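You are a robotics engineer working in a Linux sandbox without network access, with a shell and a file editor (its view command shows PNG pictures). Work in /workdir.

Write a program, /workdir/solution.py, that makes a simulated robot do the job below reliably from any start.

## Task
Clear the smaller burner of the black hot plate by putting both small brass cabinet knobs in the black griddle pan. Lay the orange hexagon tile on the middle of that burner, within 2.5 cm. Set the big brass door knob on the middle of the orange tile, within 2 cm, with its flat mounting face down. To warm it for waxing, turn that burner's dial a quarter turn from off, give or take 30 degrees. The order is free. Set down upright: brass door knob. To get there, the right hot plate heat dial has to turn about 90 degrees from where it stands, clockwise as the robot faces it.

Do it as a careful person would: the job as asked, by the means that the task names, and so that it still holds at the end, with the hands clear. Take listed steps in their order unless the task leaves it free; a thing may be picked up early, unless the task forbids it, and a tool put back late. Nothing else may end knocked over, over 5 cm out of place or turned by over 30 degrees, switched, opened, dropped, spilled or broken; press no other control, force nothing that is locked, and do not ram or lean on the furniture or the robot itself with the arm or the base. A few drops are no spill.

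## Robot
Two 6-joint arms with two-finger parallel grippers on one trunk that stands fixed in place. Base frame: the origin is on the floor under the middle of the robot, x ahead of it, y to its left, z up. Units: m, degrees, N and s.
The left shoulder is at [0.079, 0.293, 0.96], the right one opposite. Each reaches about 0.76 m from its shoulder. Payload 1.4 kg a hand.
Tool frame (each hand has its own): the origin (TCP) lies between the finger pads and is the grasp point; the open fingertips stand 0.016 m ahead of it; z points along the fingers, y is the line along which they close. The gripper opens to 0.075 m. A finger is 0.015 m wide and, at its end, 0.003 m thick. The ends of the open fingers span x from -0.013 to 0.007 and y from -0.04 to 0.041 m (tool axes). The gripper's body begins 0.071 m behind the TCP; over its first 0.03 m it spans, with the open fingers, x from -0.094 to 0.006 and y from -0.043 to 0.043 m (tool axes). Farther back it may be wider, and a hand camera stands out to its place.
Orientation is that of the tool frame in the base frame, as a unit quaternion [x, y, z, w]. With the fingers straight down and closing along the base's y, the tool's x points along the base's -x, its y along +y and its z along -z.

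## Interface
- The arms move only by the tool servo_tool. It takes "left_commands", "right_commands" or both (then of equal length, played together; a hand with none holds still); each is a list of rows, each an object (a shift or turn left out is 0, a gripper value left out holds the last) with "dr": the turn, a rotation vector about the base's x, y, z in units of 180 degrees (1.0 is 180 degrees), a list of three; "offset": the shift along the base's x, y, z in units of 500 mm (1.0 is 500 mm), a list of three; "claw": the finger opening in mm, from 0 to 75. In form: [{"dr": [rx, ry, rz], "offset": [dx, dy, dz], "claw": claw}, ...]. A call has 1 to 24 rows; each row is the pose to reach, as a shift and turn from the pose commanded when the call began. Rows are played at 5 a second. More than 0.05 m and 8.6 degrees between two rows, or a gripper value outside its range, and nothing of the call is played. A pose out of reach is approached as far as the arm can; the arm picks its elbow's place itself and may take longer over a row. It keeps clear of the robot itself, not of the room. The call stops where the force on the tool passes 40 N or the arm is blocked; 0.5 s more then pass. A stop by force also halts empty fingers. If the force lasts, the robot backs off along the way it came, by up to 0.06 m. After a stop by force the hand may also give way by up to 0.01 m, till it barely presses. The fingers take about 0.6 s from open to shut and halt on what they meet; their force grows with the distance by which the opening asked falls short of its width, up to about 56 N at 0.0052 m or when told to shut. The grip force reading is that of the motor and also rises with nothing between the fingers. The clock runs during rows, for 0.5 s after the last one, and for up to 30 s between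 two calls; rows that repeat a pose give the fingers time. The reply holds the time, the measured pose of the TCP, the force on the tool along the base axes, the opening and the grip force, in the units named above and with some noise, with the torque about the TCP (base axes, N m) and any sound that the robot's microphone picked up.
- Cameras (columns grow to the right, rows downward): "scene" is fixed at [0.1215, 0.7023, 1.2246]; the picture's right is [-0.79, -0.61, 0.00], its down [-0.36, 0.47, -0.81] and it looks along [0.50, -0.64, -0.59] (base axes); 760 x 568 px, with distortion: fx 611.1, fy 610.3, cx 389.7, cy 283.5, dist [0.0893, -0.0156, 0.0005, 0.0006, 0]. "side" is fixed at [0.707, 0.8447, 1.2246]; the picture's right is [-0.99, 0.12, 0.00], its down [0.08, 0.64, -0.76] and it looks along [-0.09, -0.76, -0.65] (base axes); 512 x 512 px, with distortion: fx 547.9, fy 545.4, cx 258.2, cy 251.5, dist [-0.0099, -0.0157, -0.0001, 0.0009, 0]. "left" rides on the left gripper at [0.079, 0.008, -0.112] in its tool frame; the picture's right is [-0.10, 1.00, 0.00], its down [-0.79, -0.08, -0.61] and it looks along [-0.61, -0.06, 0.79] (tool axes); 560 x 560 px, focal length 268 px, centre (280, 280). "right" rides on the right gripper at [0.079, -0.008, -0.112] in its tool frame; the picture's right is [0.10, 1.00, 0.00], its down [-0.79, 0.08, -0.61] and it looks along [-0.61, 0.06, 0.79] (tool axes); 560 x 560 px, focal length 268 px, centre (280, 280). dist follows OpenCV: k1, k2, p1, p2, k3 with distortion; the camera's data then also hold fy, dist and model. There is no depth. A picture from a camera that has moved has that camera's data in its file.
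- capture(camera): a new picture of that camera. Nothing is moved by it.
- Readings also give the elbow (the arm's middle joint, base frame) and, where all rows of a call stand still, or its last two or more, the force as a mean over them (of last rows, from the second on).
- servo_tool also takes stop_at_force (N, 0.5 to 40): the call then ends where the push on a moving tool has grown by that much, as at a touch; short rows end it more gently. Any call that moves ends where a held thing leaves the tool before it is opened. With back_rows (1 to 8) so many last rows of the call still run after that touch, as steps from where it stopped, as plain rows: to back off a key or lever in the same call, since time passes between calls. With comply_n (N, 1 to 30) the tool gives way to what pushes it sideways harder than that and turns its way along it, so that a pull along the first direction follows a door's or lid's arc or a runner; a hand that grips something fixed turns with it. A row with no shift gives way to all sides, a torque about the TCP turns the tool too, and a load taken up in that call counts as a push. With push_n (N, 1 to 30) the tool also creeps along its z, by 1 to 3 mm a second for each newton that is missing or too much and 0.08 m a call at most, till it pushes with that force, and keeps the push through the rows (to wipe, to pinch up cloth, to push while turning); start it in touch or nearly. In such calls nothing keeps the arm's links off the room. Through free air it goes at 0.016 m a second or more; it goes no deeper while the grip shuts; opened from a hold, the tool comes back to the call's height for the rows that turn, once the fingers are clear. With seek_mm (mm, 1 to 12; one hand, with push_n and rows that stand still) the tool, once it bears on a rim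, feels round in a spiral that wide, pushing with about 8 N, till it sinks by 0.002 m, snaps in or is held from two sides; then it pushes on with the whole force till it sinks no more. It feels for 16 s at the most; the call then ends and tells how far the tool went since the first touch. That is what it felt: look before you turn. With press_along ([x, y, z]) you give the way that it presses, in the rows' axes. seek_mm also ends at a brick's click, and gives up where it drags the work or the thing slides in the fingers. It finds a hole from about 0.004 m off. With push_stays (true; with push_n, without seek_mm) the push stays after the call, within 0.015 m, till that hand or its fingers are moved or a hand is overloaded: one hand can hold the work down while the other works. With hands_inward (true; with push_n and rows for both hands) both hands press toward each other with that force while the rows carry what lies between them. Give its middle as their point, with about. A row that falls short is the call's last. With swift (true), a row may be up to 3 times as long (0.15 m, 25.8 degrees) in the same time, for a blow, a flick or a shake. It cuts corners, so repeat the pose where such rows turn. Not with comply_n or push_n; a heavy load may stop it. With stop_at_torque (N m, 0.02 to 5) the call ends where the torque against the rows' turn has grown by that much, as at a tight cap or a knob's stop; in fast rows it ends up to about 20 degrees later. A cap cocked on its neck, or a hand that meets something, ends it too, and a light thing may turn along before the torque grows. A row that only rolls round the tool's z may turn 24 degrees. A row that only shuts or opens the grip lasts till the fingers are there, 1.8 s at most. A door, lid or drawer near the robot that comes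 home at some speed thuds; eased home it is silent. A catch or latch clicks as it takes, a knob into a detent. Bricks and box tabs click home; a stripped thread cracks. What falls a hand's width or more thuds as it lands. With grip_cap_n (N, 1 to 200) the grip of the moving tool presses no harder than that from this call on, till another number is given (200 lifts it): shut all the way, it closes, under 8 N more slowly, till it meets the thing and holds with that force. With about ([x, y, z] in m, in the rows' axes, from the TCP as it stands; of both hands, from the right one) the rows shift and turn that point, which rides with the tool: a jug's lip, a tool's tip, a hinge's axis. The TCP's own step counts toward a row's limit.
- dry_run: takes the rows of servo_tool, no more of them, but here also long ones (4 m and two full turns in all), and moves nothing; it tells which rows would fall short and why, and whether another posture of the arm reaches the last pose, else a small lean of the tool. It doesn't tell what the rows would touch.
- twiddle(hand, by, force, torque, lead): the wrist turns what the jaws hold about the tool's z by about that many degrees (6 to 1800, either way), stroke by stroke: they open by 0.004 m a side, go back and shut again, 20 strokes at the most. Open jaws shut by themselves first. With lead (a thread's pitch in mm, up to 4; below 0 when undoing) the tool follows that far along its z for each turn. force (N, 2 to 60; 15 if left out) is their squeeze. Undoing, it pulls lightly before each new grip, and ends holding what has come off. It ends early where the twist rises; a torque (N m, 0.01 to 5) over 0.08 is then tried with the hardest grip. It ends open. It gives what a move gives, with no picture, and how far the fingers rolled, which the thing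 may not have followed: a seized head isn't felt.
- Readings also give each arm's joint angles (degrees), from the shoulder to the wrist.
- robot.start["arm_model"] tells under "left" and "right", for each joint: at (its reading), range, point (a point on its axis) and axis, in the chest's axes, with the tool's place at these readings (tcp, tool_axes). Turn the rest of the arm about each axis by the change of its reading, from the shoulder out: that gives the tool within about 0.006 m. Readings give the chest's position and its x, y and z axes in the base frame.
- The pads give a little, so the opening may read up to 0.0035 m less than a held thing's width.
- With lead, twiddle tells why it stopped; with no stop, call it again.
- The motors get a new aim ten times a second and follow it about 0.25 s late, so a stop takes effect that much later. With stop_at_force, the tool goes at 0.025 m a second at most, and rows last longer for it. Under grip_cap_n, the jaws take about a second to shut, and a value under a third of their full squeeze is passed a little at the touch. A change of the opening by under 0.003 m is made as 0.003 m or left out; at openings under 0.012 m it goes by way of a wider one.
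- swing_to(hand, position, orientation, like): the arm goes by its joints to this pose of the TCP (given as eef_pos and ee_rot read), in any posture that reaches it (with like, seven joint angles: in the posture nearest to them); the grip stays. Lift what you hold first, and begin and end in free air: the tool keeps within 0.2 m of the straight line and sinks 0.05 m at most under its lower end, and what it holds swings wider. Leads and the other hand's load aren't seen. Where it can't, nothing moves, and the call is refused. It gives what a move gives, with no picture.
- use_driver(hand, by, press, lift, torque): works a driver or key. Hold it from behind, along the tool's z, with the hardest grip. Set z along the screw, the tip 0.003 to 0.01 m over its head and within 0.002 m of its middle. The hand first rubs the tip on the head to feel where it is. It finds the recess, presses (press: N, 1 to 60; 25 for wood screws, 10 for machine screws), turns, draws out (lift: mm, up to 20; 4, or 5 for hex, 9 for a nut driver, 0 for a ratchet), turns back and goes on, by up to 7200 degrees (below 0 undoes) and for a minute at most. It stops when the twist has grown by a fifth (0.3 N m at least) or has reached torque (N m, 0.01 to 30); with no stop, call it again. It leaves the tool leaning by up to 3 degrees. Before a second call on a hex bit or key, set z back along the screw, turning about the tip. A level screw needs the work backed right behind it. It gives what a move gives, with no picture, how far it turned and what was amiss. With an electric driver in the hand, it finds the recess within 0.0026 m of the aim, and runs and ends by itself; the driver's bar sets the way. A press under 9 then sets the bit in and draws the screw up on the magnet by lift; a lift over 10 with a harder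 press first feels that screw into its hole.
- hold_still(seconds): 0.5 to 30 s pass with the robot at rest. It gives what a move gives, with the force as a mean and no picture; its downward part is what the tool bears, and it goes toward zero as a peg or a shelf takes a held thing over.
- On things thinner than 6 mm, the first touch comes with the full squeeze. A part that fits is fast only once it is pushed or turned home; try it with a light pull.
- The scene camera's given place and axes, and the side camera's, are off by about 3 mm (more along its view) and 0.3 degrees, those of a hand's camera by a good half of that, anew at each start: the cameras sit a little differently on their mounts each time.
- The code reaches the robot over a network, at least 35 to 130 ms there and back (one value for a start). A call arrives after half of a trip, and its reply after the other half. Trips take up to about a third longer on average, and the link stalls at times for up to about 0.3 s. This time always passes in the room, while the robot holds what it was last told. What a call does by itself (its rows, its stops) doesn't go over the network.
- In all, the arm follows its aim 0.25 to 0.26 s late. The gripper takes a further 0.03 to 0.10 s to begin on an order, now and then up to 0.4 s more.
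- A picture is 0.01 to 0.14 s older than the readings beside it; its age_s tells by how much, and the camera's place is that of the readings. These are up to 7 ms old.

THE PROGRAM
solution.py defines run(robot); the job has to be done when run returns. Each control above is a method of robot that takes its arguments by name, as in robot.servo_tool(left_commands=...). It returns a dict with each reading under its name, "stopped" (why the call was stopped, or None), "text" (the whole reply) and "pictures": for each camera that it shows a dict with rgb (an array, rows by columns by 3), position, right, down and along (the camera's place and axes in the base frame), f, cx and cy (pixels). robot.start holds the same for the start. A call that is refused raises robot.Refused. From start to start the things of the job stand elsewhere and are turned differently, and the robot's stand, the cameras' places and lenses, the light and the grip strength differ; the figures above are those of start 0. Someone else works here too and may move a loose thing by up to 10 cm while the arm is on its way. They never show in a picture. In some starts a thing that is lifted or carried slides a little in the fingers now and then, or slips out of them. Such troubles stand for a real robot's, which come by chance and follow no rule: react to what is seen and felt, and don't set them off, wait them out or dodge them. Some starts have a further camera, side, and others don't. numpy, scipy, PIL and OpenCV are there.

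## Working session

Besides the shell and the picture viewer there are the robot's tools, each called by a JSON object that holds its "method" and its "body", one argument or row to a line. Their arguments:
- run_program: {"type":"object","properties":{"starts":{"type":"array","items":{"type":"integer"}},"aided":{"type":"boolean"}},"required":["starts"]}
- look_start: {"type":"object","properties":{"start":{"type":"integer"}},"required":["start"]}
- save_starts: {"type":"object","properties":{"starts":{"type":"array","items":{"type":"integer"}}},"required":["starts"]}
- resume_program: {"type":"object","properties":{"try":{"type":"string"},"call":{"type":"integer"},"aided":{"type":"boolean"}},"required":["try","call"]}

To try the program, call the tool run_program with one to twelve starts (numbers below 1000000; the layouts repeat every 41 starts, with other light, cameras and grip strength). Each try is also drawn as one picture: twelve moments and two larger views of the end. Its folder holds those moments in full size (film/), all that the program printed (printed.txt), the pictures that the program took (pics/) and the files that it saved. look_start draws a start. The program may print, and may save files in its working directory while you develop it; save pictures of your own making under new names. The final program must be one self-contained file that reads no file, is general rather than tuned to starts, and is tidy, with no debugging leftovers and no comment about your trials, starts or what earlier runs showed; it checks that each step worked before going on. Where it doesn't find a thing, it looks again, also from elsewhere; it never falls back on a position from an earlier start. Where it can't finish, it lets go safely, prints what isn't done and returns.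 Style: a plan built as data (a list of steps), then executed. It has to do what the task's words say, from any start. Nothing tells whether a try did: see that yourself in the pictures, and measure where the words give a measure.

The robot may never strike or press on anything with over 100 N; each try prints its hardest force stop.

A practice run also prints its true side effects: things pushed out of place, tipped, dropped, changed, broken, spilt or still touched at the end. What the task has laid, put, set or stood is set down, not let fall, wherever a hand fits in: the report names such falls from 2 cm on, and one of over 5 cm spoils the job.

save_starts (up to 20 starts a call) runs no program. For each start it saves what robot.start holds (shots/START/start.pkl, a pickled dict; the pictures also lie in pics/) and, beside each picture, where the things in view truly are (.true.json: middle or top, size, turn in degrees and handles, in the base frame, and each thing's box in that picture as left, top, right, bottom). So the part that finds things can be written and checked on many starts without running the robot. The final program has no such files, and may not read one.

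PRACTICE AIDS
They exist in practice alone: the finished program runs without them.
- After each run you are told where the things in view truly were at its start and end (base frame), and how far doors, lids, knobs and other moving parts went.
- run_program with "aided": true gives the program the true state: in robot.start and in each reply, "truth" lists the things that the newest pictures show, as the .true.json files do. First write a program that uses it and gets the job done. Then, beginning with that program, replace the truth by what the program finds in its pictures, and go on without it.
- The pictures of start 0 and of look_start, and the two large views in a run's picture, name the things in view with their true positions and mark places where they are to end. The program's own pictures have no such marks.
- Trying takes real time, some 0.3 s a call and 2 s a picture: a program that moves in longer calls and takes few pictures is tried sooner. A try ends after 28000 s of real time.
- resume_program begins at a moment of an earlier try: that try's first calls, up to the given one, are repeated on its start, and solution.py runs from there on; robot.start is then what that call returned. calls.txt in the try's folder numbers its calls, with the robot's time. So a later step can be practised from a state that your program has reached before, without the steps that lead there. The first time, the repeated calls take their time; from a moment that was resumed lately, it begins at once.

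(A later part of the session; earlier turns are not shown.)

```bash
cd /workdir/dev && cat p8.py p7.py
```

```text
# ---------------------------------------------------------------- keeping track and getting about

SURE = 0.5
ASIDES = (0, 30, -30)
LIGHT_SQUEEZE = 6.5
WATCHED = {"left": [-0.06, 0.08, 0.06], "right": [-0.08, -0.12, 0.04]}


class Worker:
    """The two arms and what they know: they look, keep track of the things and get from place to place."""

    def __init__(self, robot):
        self.robot = robot
        self.arms = [Arm(robot, side) for side in SIDES]
        self.site = Site(robot, {arm.side: arm for arm in self.arms})
        self.things = make_things()
        self.tile, self.door_knob, *self.knobs = self.things
        self.box = None
        self.working = None
        self.cargo = None
        self.asides = cycle(ASIDES)

    def burner(self):
        return self.site.point(BURNER_TOP * Z)

    def obstacles(self, *ignored):
        loose = [thing.solid() for thing in self.things if thing.seen() and thing not in ignored]
        return [*self.site.solids().values(), *loose, *filter(None, [self.box])]

    def supports(self, thing):
        """What a thing may rest on."""
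        solids = self.site.solids()
        tile = self.tile.solid() if self.tile.seen() and thing is not self.tile else None
        return [solids[name] for name in ("counter", "plate", "burner", "pan", "pan rim")] + list(filter(None, [self.box, tile]))

    def look(self, arm, afresh=False):
        """A picture from a hand's camera, which also corrects that arm's joint offsets."""
        view = self.site.view(arm.side)
        self.site.update(view, afresh)
        return view

    def fixed_views(self):
        return [self.site.view(camera) for camera in self.site.fixed]

    def survey(self, aside):
        """Find the work place from where the hands are, then more exactly from a good lookout for each of them."""
        site, fixed = self.site, self.fixed_views()
        if not site.survey(fixed, [site.view(side) for side in SIDES]):
            for arm in self.arms:
                arm.swing(PARKED + arm.offset)
            fixed = self.fixed_views()
            site.survey(fixed, [site.view(side) for side in SIDES])
        self.working, hands = self.arms[0], []
        for arm in self.arms[::-1]:
            self.go_to_lookout(arm, WATCHED[arm.side], aside)
            hands.append(site.view(arm.side))
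        if not site.survey(fixed, hands):
            raise Trouble("the hot plate was not found")
        self.observe(hands + fixed)

    def go_to_lookout(self, arm, point, aside=0):
        """Bring a hand's camera over a point in the hot plate's frame, or draw the arm in where it can't get there."""
        moves = possible(plan_lookout, [(arm, self.site.point(point), self.obstacles(), aside)])
        self.travel(moves[0] if moves else self.parking(arm))

    def confirm(self, thing, views):
        """Check a thing where it was last seen and follow it if it shows close by. A hidden one is taken to be there."""
        supports = self.supports(thing)
        base = np.r_[thing.middle[:2], support(supports, thing.middle)]
        middle = base + thing.rise(thing.axes) * Z
        for view in views:
            thing.screen(view, self.obstacles(thing))
        views = [view for view in views if thing.exposed(view, middle, thing.axes)]
        if views:
            pose, _ = thing.fit_on(views, base, thing.axes)
            if thing.share(views, *pose) < SURE or support(supports, pose[0]) != base[2]:
                return False
            self.note(thing, pose, views)
        return True

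    def note(self, thing, pose, views):
        """Take a thing's pose as seen, and with the tile's that of the box, as long as it lies on that."""
        thing.middle, thing.axes = pose
        if thing is self.tile and abs(thing.base()[2] - self.site.pose("plate")[2] - BOX_HEIGHT) < 0.004:
            self.box = find_box(thing, views, self.box)

    def observe(self, views):
        """Confirm each thing where it was, or else search the pictures for it."""
        for thing in self.things:
            if thing.seen() and self.confirm(thing, views):
                thing.erase(views)
            else:
                thing.middle = None
        for thing in self.things:
            if not thing.seen():
                heights = [self.site.pose("plate")[2] + BOX_HEIGHT] if thing is self.tile else []
                pose, share = find(thing, views, self.burner(), self.supports(thing), heights)
                if share > SURE:
                    self.note(thing, pose, views)
                    thing.erase(views)

    def look_around(self, afresh):
        """Look at all things, after a mishap afresh from a good lookout. While one is missing, look from elsewhere."""
        arm = self.working
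        if arm:
            if afresh:
                self.go_to_lookout(arm, WATCHED[arm.side], next(self.asides))
            self.observe([self.look(arm, afresh)] + self.fixed_views())
        lookouts = [(arm, point, aside) for aside in (0, 45, -45) for arm in self.arms
                    for point in ([-0.05, 0.1, 0.06], [-0.05, -0.2, 0.0])]
        for arm, point, aside in lookouts:
            if all(thing.seen() for thing in self.things):
                return
            self.go_to_lookout(arm, point, aside)
            self.observe([self.look(arm)] + self.fixed_views())

    def travel(self, move):
        """Go to the first pose of a move, with the other arm out of the way."""
        arm = move.arm
        if self.working not in (None, arm):
            self.park(self.working)
        self.working = arm
        balls = np.r_[hand_balls(arm.opening()), hand_balls(move.opening) if self.cargo is None else self.cargo]
        route = plan_route(arm, arm.solve(*move.pose(0)), balls, self.obstacles())
        arm.swing(*route, claw=move.opening if self.cargo is None else None)

    def parking(self, arm):
        watched = self.site.point(grid([-0.16, -0.08, 0.0], [-0.28, -0.2, -0.1, 0.0, 0.1, 0.24], [0.06]))
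        eyes = [self.robot.start["pictures"][camera]["position"] for camera in self.site.fixed]
        return plan_park(arm, watched, eyes, self.obstacles())

    def park(self, arm):
        self.travel(self.parking(arm))
        self.working = None

    def aim(self, thing, move):
        """Check with the hand's camera that a thing is still there, and shift the move by what the hand is off.

        A thing that others hide from there is taken to be where it was last seen.
        """
        view = self.look(move.arm)
        for other in self.things:
            if other.seen() and other is not thing and other.colour == thing.colour:
                other.erase([view])
        thing.screen(view, self.obstacles(thing))
        if not thing.exposed(view, thing.middle, thing.axes):
            return
        across = square_to(thing.middle - view.eye)
        (middle, axes), _ = thing.fit([view], lambda values: (thing.middle + values @ across, thing.axes), [0.001, 0.001])
        resting, _ = thing.fit_resting([view], thing.middle, thing.axes)
        if (thing.share([view], middle, axes) < SURE or np.linalg.norm(middle - thing.middle) > 0.01
                or flat_distance(resting[0], thing.middle) > 0.025):
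            raise Trouble(f"the {thing.name} is no longer where it was")
        move.shift = middle - thing.middle

    def pinch(self, thing, grasp, move):
        """Go to a round thing and close on it lightly and by small steps, so that the fingers don't knock it away."""
        arm = move.arm
        self.travel(move)
        self.aim(thing, move)
        arm.glide(*move.pose(1))
        self.aim(thing, move)
        thing.disturbed = True
        arm.glide(*move.pose(2), step=0.005)
        for opening in np.arange(2 * thing.radius + 0.006, grasp.width[0] - 0.005, -0.004):
            if opening > 2 * thing.radius:
                arm.settle(*move.pose(2))
            arm.grip(opening, LIGHT_SQUEEZE)
            if arm.opening() > opening + 0.003:
                return
        raise Trouble(f"the fingers did not meet the {thing.name}")

    def drag(self, thing, grasp, move):
        """Draw a thing that the fingertips barely reach a little nearer, and let go of it."""
        arm = move.arm
        arm.glide(*move.pose(0), step=0.002, load=grasp.weight)
        arm.glide(*move.pose(1), step=0.002, load=0, learn=False)
        thing.middle = thing.middle + move.slide
        arm.grip(grasp.opening)
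        arm.glide(*move.pose(2))
        arm.glide(*move.pose(3))

    def take(self, arm, thing, grasp, middle, axes, slide=0.0):
        """Shut the fingers on a thing in this pose and lift it, aside by the slide. Returns its pose in tool axes."""
        arm.grip(0, grasp.squeeze)
        if not grasp.width[0] < arm.opening() < grasp.width[1]:
            raise Trouble(f"the fingers did not get hold of the {thing.name}")
        tcp, tool = arm.pose()
        held = (middle - tcp) @ tool * [1, 0, 1], tool.T @ axes
        corners = held[0] + thing.pieces.reshape(-1, 3) @ held[1].T
        self.cargo, thing.middle = np.c_[corners, np.full(len(corners), 0.003)], None
        arm.glide(arm.goal()[0] + LIFT * Z + slide, step=0.004, load=grasp.weight)
        return held

    def check_hold(self, arm, thing, held, views):
        """Make sure that a thing is still held, and see how it now sits in the fingers."""
        if arm.opening() < 0.003:
            raise Trouble(f"the {thing.name} has slipped out of the fingers")
        tcp, tool = arm.pose()

        def pose_of(values):
            swung = tool @ turn(1, values[2])
            return tcp + tool @ [values[0], 0, values[1]] + swung @ held[0], swung @ held[1]

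        (middle, axes), _ = thing.fit(views, pose_of, [0.001, 0.001, 2.0])
        if thing.share(views, middle, axes) < SURE:
            return held
        return (middle - tcp) @ tool, tool.T @ axes

    def let_go(self):
        """Set down whatever the working hand holds, open it and draw it back."""
        arm, cargo, self.cargo = self.working, self.cargo, None
        if arm is None:
            return
        tcp, axes = arm.pose()
        if arm.opening() > 0.003:
            if cargo is not None:
                points = tcp + cargo[:, :3] @ axes.T
                gap = (points[:, 2] - support(self.obstacles(), points)).min()
                arm.glide(tcp - np.clip(gap, 0, 0.2) * Z, step=0.004, load=0, learn=False)
            arm.grip(min(arm.opening() + 0.02, 0.075))
        arm.load = 0
        tcp, axes = arm.goal()
        if cargo is not None or clearance(arm.base, arm.joints(), hand_balls(arm.opening()), self.obstacles()) < 0.03:
            arm.glide(tcp - 0.04 * axes[:, 2] + 0.005 * Z, learn=False)
            arm.glide(arm.goal()[0] + 0.06 * Z)


# ---------------------------------------------------------------- choosing poses

AWKWARD, BLOCKED = 8.0, 25.0
FINGERTIP = 0.016
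PUSH_DEPTH = 0.0055
PARKED = np.array([0.0, -8.0, 108.0, 66.0, 0.0, 0.0])
ROOM = 0.02
LIFT = 0.025


@dataclass
class Move:
    """Tool poses that one arm is to pass in their order, and how hard that is for it."""
    arm: Arm
    tcps: np.ndarray
    axes: np.ndarray
    opening: float
    cost: float = 0.0
    index: int = 0
    shift: np.ndarray = 0.0
    slide: np.ndarray = 0.0

    def pose(self, index):
        return self.tcps[index] + self.shift, self.axes[index]


@dataclass
class Grasp:
    """How a thing is taken: the opening, the widths that mean a hold, its weight and the squeeze (N).

    Each hold of a round thing: a point of the tool (x, z), its height over the thing's middle, a cost.
    """
    opening: float
    width: tuple
    weight: float
    squeeze: float
    holds: tuple = ()


TILE_GRASP = Grasp(0.06, (0.0035, 0.01), 0.8, 200)
KNOB_GRASP = Grasp(0.05, (0.018, 0.04), 0.4, 18, (
    (-0.003, 0.006, 0.0045, 0), (-0.005, 0.011, 0.0065, 1.5), (-0.003, 0.014, 0.0095, 8), (-0.004, 0.017, 0.01, 12),
    (-0.005, 0.02, 0.01, 18), (-0.006, 0.023, 0.01, 24), (-0.007, 0.026, 0.01, 30)))
DOOR_KNOB_GRASP = Grasp(0.075, (0.052, 0.068), 2.4, 200, (
    (-0.005, 0.003, 0.014, 0), (-0.005, 0.009, 0.018, 1.5), (-0.005, 0.012, 0.024, 8), (-0.004, 0.016, 0.028, 12),
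    (-0.005, 0.02, 0.029, 18), (-0.007, 0.025, 0.029, 24), (-0.009, 0.03, 0.029, 30)))


def tightness(room):
    """A cost that sets in where the room (1 is ample) gets short, and rises steeply where there is none."""
    return np.maximum(1 - room, 0) ** 2 + 50 * np.maximum(-room, 0)


def strain(arm, tcps, axes, opening, solids):
    """How hard each row of poses is for an arm: little reach to spare, joints near their ends, little clearance."""
    axes = np.broadcast_to(axes, tcps.shape + (3,))
    (joints, spare), (posture, true_spare) = arm.reach(tcps, axes), arm.posture(tcps, axes)
    low, high = np.minimum(joints - arm.offset, posture) - JOINT_LOW, JOINT_HIGH - np.maximum(joints - arm.offset, posture)
    low[..., 2] = high[..., 1] = np.inf
    cost = tightness(np.minimum(spare, true_spare).min(-1) / 0.008) + tightness(np.minimum(low, high).min((-1, -2)) / 5)
    near = np.argwhere(cost < BLOCKED)
    for batch in np.array_split(near, len(near) // 200 + 1):
        rows = tuple(batch.T)
        cost[rows] += tightness(arm.room(joints[rows], hand_balls(opening), solids).min(-1) / 0.003)
    return cost


def easiest(arms, tcps, axes, opening, solids, costs, what):
    """The easiest among rows of poses, for any of the arms."""
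    moves = []
    for arm in arms:
        totals = costs + strain(arm, tcps, axes, opening, solids)
        best = totals.argmin()
        moves.append(Move(arm, tcps[best], np.broadcast_to(axes[best], tcps[best].shape + (3,)), opening, totals[best], best))
    return cheapest([move for move in moves if move.cost < BLOCKED], what)


def cheapest(moves, what):
    if not moves:
        raise Trouble(f"no arm can {what}")
    return min(moves, key=lambda move: move.cost)


def possible(plan, cases):
    """The moves for those of the cases that can be planned."""
    moves = []
    for case in cases:
        with suppress(Trouble):
            moves.append(plan(*case))
    return moves


def bearing(arm, points):
    return heading_of(points - arm.base)


def grown(solids, wider, higher):
    return [Solid(solid.centre, np.add(solid.half, wider), solid.top + higher, solid.heading) for solid in solids]


def plan_route(arm, goal, balls, solids):
    """Joint angles to pass on the way to a goal: none if the way is clear, else raised, drawn-in or stretched ones."""
    ends = np.array([arm.sent(), goal])
    tcps, axes = forward(arm.base, np.linspace(*ends, 3))
    room_at_ends = arm.room(ends, balls, solids)
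    routes = [ends]
    detours = grid([-0.1, -0.05, 0, 0.06, 0.12, 0.2], np.r_[0:0.04:0.005, 0.04:0.42:0.02])
    for back, rise in sorted(detours, key=lambda detour: abs(detour) @ [2, 1]):
        vias = tcps - back * level(bearing(arm, tcps))
        vias[:, 2] = np.maximum(vias[:, 2], tcps[::2, 2].min() + rise)
        vias[1, 2] = vias[[0, 2], 2].mean()
        vias = np.clip(arm.solve(vias, axes), JOINT_LOW + arm.offset, JOINT_HIGH + arm.offset)
        routes.append(np.array([ends[0], *(via for via in vias if np.abs(via - ends).max(1).min() > 0.1), goal]))
    lacks = []
    for route in routes:
        joints = np.concatenate([np.linspace(start, end, 25) for start, end in zip(route, route[1:])])
        gone = np.linalg.norm(forward(arm.base, joints)[0][:, None] - tcps[::2], axis=-1)
        needed = np.minimum((room_at_ends + 0.2 * gone).min(-1), ROOM)
        lacks.append((needed - arm.room(joints, balls, solids)).max())
        if lacks[-1] < 0.003:
            break
    if min(lacks) > ROOM:
        raise Trouble(f"there is no clear way for the {arm.side} arm")
    return routes[np.argmin(lacks)][1:]


def plan_lookout(arm, point, solids, aside=0.0):
    """A pose from which the hand's camera looks down on a point, well clear of the fingers."""
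    turned, pitch, distance = grid(np.arange(-60, 61, 15), np.arange(40, 101, 10), np.arange(0.24, 0.61, 0.04)).T
    axes = attitude(bearing(arm, point) + turned, pitch)
    tcps = point - np.einsum("nij,nj->ni", axes, [0.079, 0, -0.112] + distance[:, None] * [-0.35, 0, 0.94])
    costs = ((turned - aside) / 30) ** 2 + ((pitch - 75) / 25) ** 2 + ((distance - 0.32) / 0.1) ** 2
    return easiest([arm], tcps[:, None], axes[:, None], 0.075, grown(solids, 0.04, 0.06), costs, "look there")


def plan_park(arm, points, eyes, solids):
    """A drawn-in pose that hides these points as little as can be from the eyes of the fixed cameras."""
    outward, raised = grid(np.arange(-30, 41, 10), [0, 10, 20]).T
    joints = PARKED + np.outer(SIDES[arm.side] * outward, np.eye(6)[0]) + np.outer(raised, [0, -1, 0, 1, 0, 0])
    _, elbow, wrist, knuckle, axes = skeleton(arm.base, joints)
    tcps = knuckle + axes @ WRIST_TO_TCP
    parts = np.stack([elbow, (elbow + wrist) / 2, wrist, knuckle, tcps - 0.09 * axes[..., 2], tcps], 1)
    sights = np.concatenate([np.linspace(eye, points, 40) for eye in eyes], axis=1)
    gaps = np.linalg.norm(parts[:, :, None, None] - sights, axis=-1).min((1, 2))
    costs = 10 * np.clip((0.11 - gaps) / 0.05, 0, 1).mean(1) + (np.abs(outward - 15) + raised) / 50
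    return easiest([arm], tcps[:, None], axes[:, None], 0.075, grown(solids, 0.02, 0.02), costs, "get out of the way")


def ways_to_hold(arm, grasp, places, solids):
    """For each place of a round thing's middle, each style of holding it and each heading: poses and their cost.

    The poses: where the hand looks, where it lines up, where it holds the thing.
    """
    pitch, hold = grid(np.arange(24, 77, 4), range(len(grasp.holds))).T
    holds, turned = np.array(grasp.holds)[hold.astype(int)], np.arange(-60, 61, 15)
    axes = attitude(bearing(arm, places)[:, None, None] + turned, pitch[:, None])
    grip = places[:, None, None] + holds[:, None, 2:3] * Z - holds[:, None, :1] * axes[..., 0] - holds[:, None, 1:2] * axes[..., 2]
    lined_up = grip - 0.035 * axes[..., 2] + 0.005 * Z
    tcps = np.stack([lined_up + 0.06 * Z, lined_up, grip], -2)
    costs = strain(arm, tcps, axes[..., None, :, :], grasp.opening, solids) + (turned / 70) ** 2
    return tcps, axes, costs + (holds[:, 3] + ((pitch - 55) / 22) ** 2)[:, None] / 2


def plan_carry(arms, grasp, start, goals, stops, solids):
    """Moves to take a round thing whose middle is at start and to put it at one of the goals.

    Where no arm reaches both, it goes to one of the stops from which an arm can take it on.
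    """
    places = np.r_[[start], goals, stops]
    options = [ways_to_hold(arm, grasp, places, solids) for arm in arms]
    ease = np.array([costs.min(-1) for *_, costs in options])
    ease[ease > BLOCKED] = np.inf
    hops = (ease[:, :, None] + ease[:, None]).min((0, 3))
    onward = hops[1:, 1:1 + len(goals)].min(1) + 6
    onward[:len(goals)] = np.arange(len(goals)) * 0.02
    end = 1 + np.argmin(hops[0, 1:] + onward)
    if np.isinf(hops[0, end] + onward[end - 1]):
        raise Trouble("no arm can carry it there")
    side, style = np.unravel_index((ease[:, 0] + ease[:, end]).argmin(), ease[:, 0].shape)
    tcps, axes, costs = options[side]
    moves = []
    for place in (0, end):
        best = place, style, costs[place, style].argmin()
        moves.append(Move(arms[side], tcps[best], np.array([axes[best]] * 3), grasp.opening, costs[best]))
    return *moves, places[end]


def plan_drag(arm, thing, opening, solids):
    """A move that draws a pinched thing a little nearer. Its poses: drawn and eased up, down again, backed off, lifted."""
    turned, distance = grid(np.arange(-45, 46, 15), [0.01, 0.016, 0.022]).T
    slides = -distance[:, None] * level(bearing(arm, thing.middle) + turned)
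    spots, (tcp, axes) = thing.middle + slides, arm.pose()
    costs = (turned / 45) ** 2 + (distance.max() - distance) / 0.004 + 10 * ~even(solids, spots, thing.radius + 0.002)
    costs += BLOCKED * (support(solids, spots) != support(solids, thing.middle))
    tcps = tcp + slides[:, None] + np.outer([0.004, 0, 0.005, 0.06], Z) - np.outer([0, 0, 0.035, 0.035], axes[:, 2])
    move = easiest([arm], tcps, np.broadcast_to(axes, (len(tcps), 1, 3, 3)), opening, solids, costs, f"draw the {thing.name} nearer")
    return replace(move, slide=slides[move.index])


def tile_sides(axes):
    """The outward normals of the tile's sides as fingers meet them: they point where its corners show."""
    return circle(1, count=6) @ axes.T


def tile_corners(axes):
    return circle(TILE_CORNER, count=6) @ (axes @ turn(2, 30)).T


def tile_entry(tile, points, way):
    """How far points have to go along a level way till they meet the tile's outline (infinite if they miss it)."""
    sides = tile_sides(tile.axes)
    gaps, closing = (points - tile.middle) @ sides.T - TILE_FLAT, -(way @ sides.T)
    closing = np.where(np.abs(closing) < 1e-6, 1e-6, closing)
    entry = np.where(closing > 0, gaps / closing, -np.inf).max(-1)
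    return np.where(entry < np.where(closing < 0, gaps / closing, np.inf).min(-1), entry, np.inf)


def plan_push(arms, tile, way, distance, headings, rolls, opening, depths, solids):
    """A move that slides the tile along a way by a distance, with the fingertips at one of the depths under its top.

    The fingers should meet the tile with a steep edge, as they would ride up on a sloping one.
    Its poses: where the hand looks, just above the start, the start, the end, backed off, lifted.
    """
    heading, pitch, roll, depth, gap = grid(headings, np.arange(25, 91, 5), rolls, depths, [0.009, 0.003]).T
    axes = attitude(heading, pitch, roll)
    edge = [(x, FINGERTIP) for x in np.linspace(-0.013, 0.007, 8)] + [(0.007, z) for z in np.linspace(-0.008, 0.014, 12)]
    tips = np.array([(x, side * (opening / 2 + y), z) for x, z in edge for y in (0, 0.003) for side in (1, -1)])
    tips = tips @ np.swapaxes(axes, 1, 2)
    top = tile.middle[2] + TILE_THICKNESS / 2
    rise = tips[..., 2] - tips[..., 2].min(1, keepdims=True)
    low = rise < depth[:, None]
    tcps = tile.middle - 0.1 * way - (tips * low[..., None]).sum(1) / low.sum(1)[:, None]
    tcps[:, 2] = top - depth - tips[..., 2].min(1)
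    entries = np.minimum(tile_entry(tile, tcps[:, None] + tips, way), 0.2)
    travel, lowest_travel = (np.where(band, entries, 0.2).min(1) for band in (low, rise < 0.0015))
    costs = 3 * ((lowest_travel - travel) / depth) ** 2 + (max(depths) - depth + 0.009 - gap) / 0.002 + BLOCKED * (travel == 0.2)
    costs += ((pitch - 70 + 0.4 * np.abs(roll)) / 25) ** 2
    ahead = np.where([1, 1, 1, 0, 0, 0], -gap[:, None], distance + np.array([0, 0, 0, 0.003, -0.016, -0.016]))
    above = np.array([0.075, 0.022, 0, 0, 0, 0.04])
    tcps = (tcps + travel[:, None] * way)[:, None] + ahead[..., None] * way + above[:, None] * Z
    return replace(easiest(arms, tcps, axes[:, None], opening, solids, costs, "push the tile"), slide=distance * way)


def plan_nudge(arms, tile, way, distance, solids):
    """A push with the shut fingers, from any side."""
    return plan_push(arms, tile, way, distance, np.arange(-90, 91, 10), [-90, 0, 90], 0, [PUSH_DEPTH], solids)


def plan_draw(arms, tile, inward, distance, overhang, goal, solids):
    """A push toward an overhang at which the tile can be taken, best with two fingers astride what it lies on."""
    drawn = replace(tile, middle=tile.middle - distance * inward)
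    scoop = cheapest(possible(plan_scoop, [(arm, drawn, inward, overhang, goal, solids) for arm in arms]), "get under the tile")
    stroke = arms, tile, -inward, min(distance, 0.06)
    moves = possible(plan_push, [(*stroke, [heading_of(inward)], [0], opening, depths, solids)
                                 for opening, depths in ((0.07, [0.014, 0.01, 0.007]), (0.045, [PUSH_DEPTH]))])
    moves += possible(plan_nudge, [(*stroke, solids)])
    move = cheapest([replace(move, cost=move.cost + (0.07 - move.opening) / 0.012) for move in moves], "push the tile")
    return replace(move, cost=move.cost + scoop.cost + distance / 0.03)


def upper_side(axes):
    """The way from the lower finger to the upper one, for a hand that is rolled on its side."""
    return axes[..., 1] * np.sign(axes[..., 2:, 1])


def plan_scoop(arm, tile, inward, overhang, goal, solids):
    """A move that slips one finger under the overhanging tile and tilts it up on its far edge, ready to be pinched.

    Its poses: where the hand looks, before the tile, under it, at the pinch, lifted in from the edge.
    Its cost includes laying the tile at the goal.
    """
    turned, pitch, roll = grid(np.arange(-45, 46, 7.5), np.arange(18, 60, 3), [-90, 90]).T
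    heading, slope = heading_of(inward) + turned, np.tan(np.radians(pitch))
    axes, way = attitude(heading, pitch, roll), level(heading)
    corners = tile_corners(tile.axes)
    beyond = np.maximum(-corners @ inward - (-corners @ inward).max() + 0.008, 0)
    aim = tile.middle + beyond @ corners / beyond.sum() + 0.012 * inward - TILE_THICKNESS / 2 * Z
    near = aim + tile_entry(tile, aim, way)[:, None] * way
    edge = (tile.middle + corners) @ inward
    room = (edge.min() + overhang - near @ inward - 0.009 * np.abs(np.sin(np.radians(turned)))) / (way @ inward)
    reach = (room - 0.003 - 0.002 * slope) / (1 + 0.7 * slope ** 2)
    length = ((tile.middle + corners - near[:, None]) * way[:, None]).sum(-1).max(1)
    along, up, opening = axes[..., 2], upper_side(axes), TILE_GRASP.opening
    middle_line = 0.003 * axes[..., 0] - FINGERTIP * along
    under = near + reach[:, None] * way - (reach * slope + 0.004)[:, None] * Z + middle_line + opening / 2 * up
    depth = reach * np.hypot(1, slope)
    pinched = near + length[:, None] * way + (depth + 0.003 - length)[:, None] * along + middle_line + TILE_THICKNESS / 2 * up
    before = under - (reach + 0.012)[:, None] * way
    costs = ((pitch - 18) / 14) ** 2 + (np.maximum(0.022 - depth, 0) / 0.005) ** 2 + (turned / 50) ** 2
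    slide = 0.025 * inward
    tcps = np.stack([before + 0.06 * Z, before, under, pinched, pinched + LIFT * Z + slide], 1)
    move = easiest([arm], tcps, axes[:, None], opening, solids, costs, "get under the tile")
    return replace(move, slide=slide, cost=move.cost + plan_lay(arm, move.axes[-1], 0.04 * Z, turn(0, 90), goal, solids).cost)


def tilted(tile, tool):
    """The tile's pose once it is tilted up on its far edge to lie between fingers that point that way."""
    way = level(heading_of(tool[:, 2]))
    pivot = tile.base() + (tile_corners(tile.axes) @ way).max() * way
    tilt = spin(np.cross(Z, way) * np.degrees(np.arcsin(-tool[2, 2])))
    return pivot + tilt @ (tile.middle - pivot), tilt @ tile.axes


def plan_lay(arm, tool, middle, axes_in_hand, goal, solids):
    """A move that lays the pinched tile (its pose in tool axes) with its lower face's middle at the goal, or near it.

    Its poses: above the place, with the far edge down, with the lower finger down, drawn out, lifted.
    """
    roll = 90 * np.sign(tool[2, 1])
    short, turned, pitch = grid(np.arange(0, 0.061, 0.005), np.arange(-45, 46, 7.5), np.arange(22, 52, 3)).T
    heading = bearing(arm, goal) + turned
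    axes, way = attitude(heading, pitch, roll), level(heading)
    along, up, opening = axes[..., 2], upper_side(axes), 0.036
    far = tile_corners(axes_in_hand)[:, 2].max()
    pivot = goal - short[:, None] * level(bearing(arm, goal)) + far * way
    touching = pivot - far * along + TILE_THICKNESS / 2 * up - axes @ middle
    lever = far + middle[2] - FINGERTIP
    lowered = touching + lever * (along - way) + (opening - TILE_THICKNESS) / 2 * up
    lowered[:, 2] += 0.002 + 0.003 * up[:, 2]
    out = lowered - (2 * far - lever + 0.01) * way
    costs = ((pitch - 32) / 10) ** 2 + (turned / 60) ** 2 + short / 0.006
    tcps = np.stack([touching + 0.025 * Z, touching, lowered, out, out + 0.06 * Z], 1)
    return easiest([arm], tcps, axes[:, None], opening, solids, costs, "lay the tile on the burner")


def plan_turn(arms, foot, heading, angle, solids):
    """A move that turns the dial clockwise by the angle or a part of it, with the fingers slanted to its axis.

    Its poses: where the hand looks, lined up, twelve along the stroke, drawn back. Also returns the stroke.
    """
    first, slant, part = grid(np.arange(-100, 41, 10), np.arange(0, 43, 7), [1, 0.5]).T
    axis = turn(2, heading) @ DIAL_AXIS
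    rolls = first[:, None] + part[:, None] * angle * np.r_[0, 0, np.linspace(0, 1, 12), 1]
    facing = attitude(heading, -np.degrees(np.arcsin(axis[2])))
    axes = facing @ turn(2, rolls) @ turn(1, slant)[:, None]
    hold = np.array([-0.004, 0, 0.011])
    depth = (FINGERTIP - hold[2]) * np.cos(np.radians(slant)) + (0.013 + hold[0]) * np.sin(np.radians(slant))
    back = depth[:, None] + np.r_[0.045, 0.03, np.full(12, -0.003), 0.035]
    tcps = foot - back[..., None] * axis - axes @ hold + np.r_[0.06, np.zeros(14)][:, None] * Z
    move = easiest(arms, tcps, axes, 0.05, solids, (slant / 25) ** 2 + 8 * (1 - part), "turn the dial")
    return move, angle * part[move.index]
```

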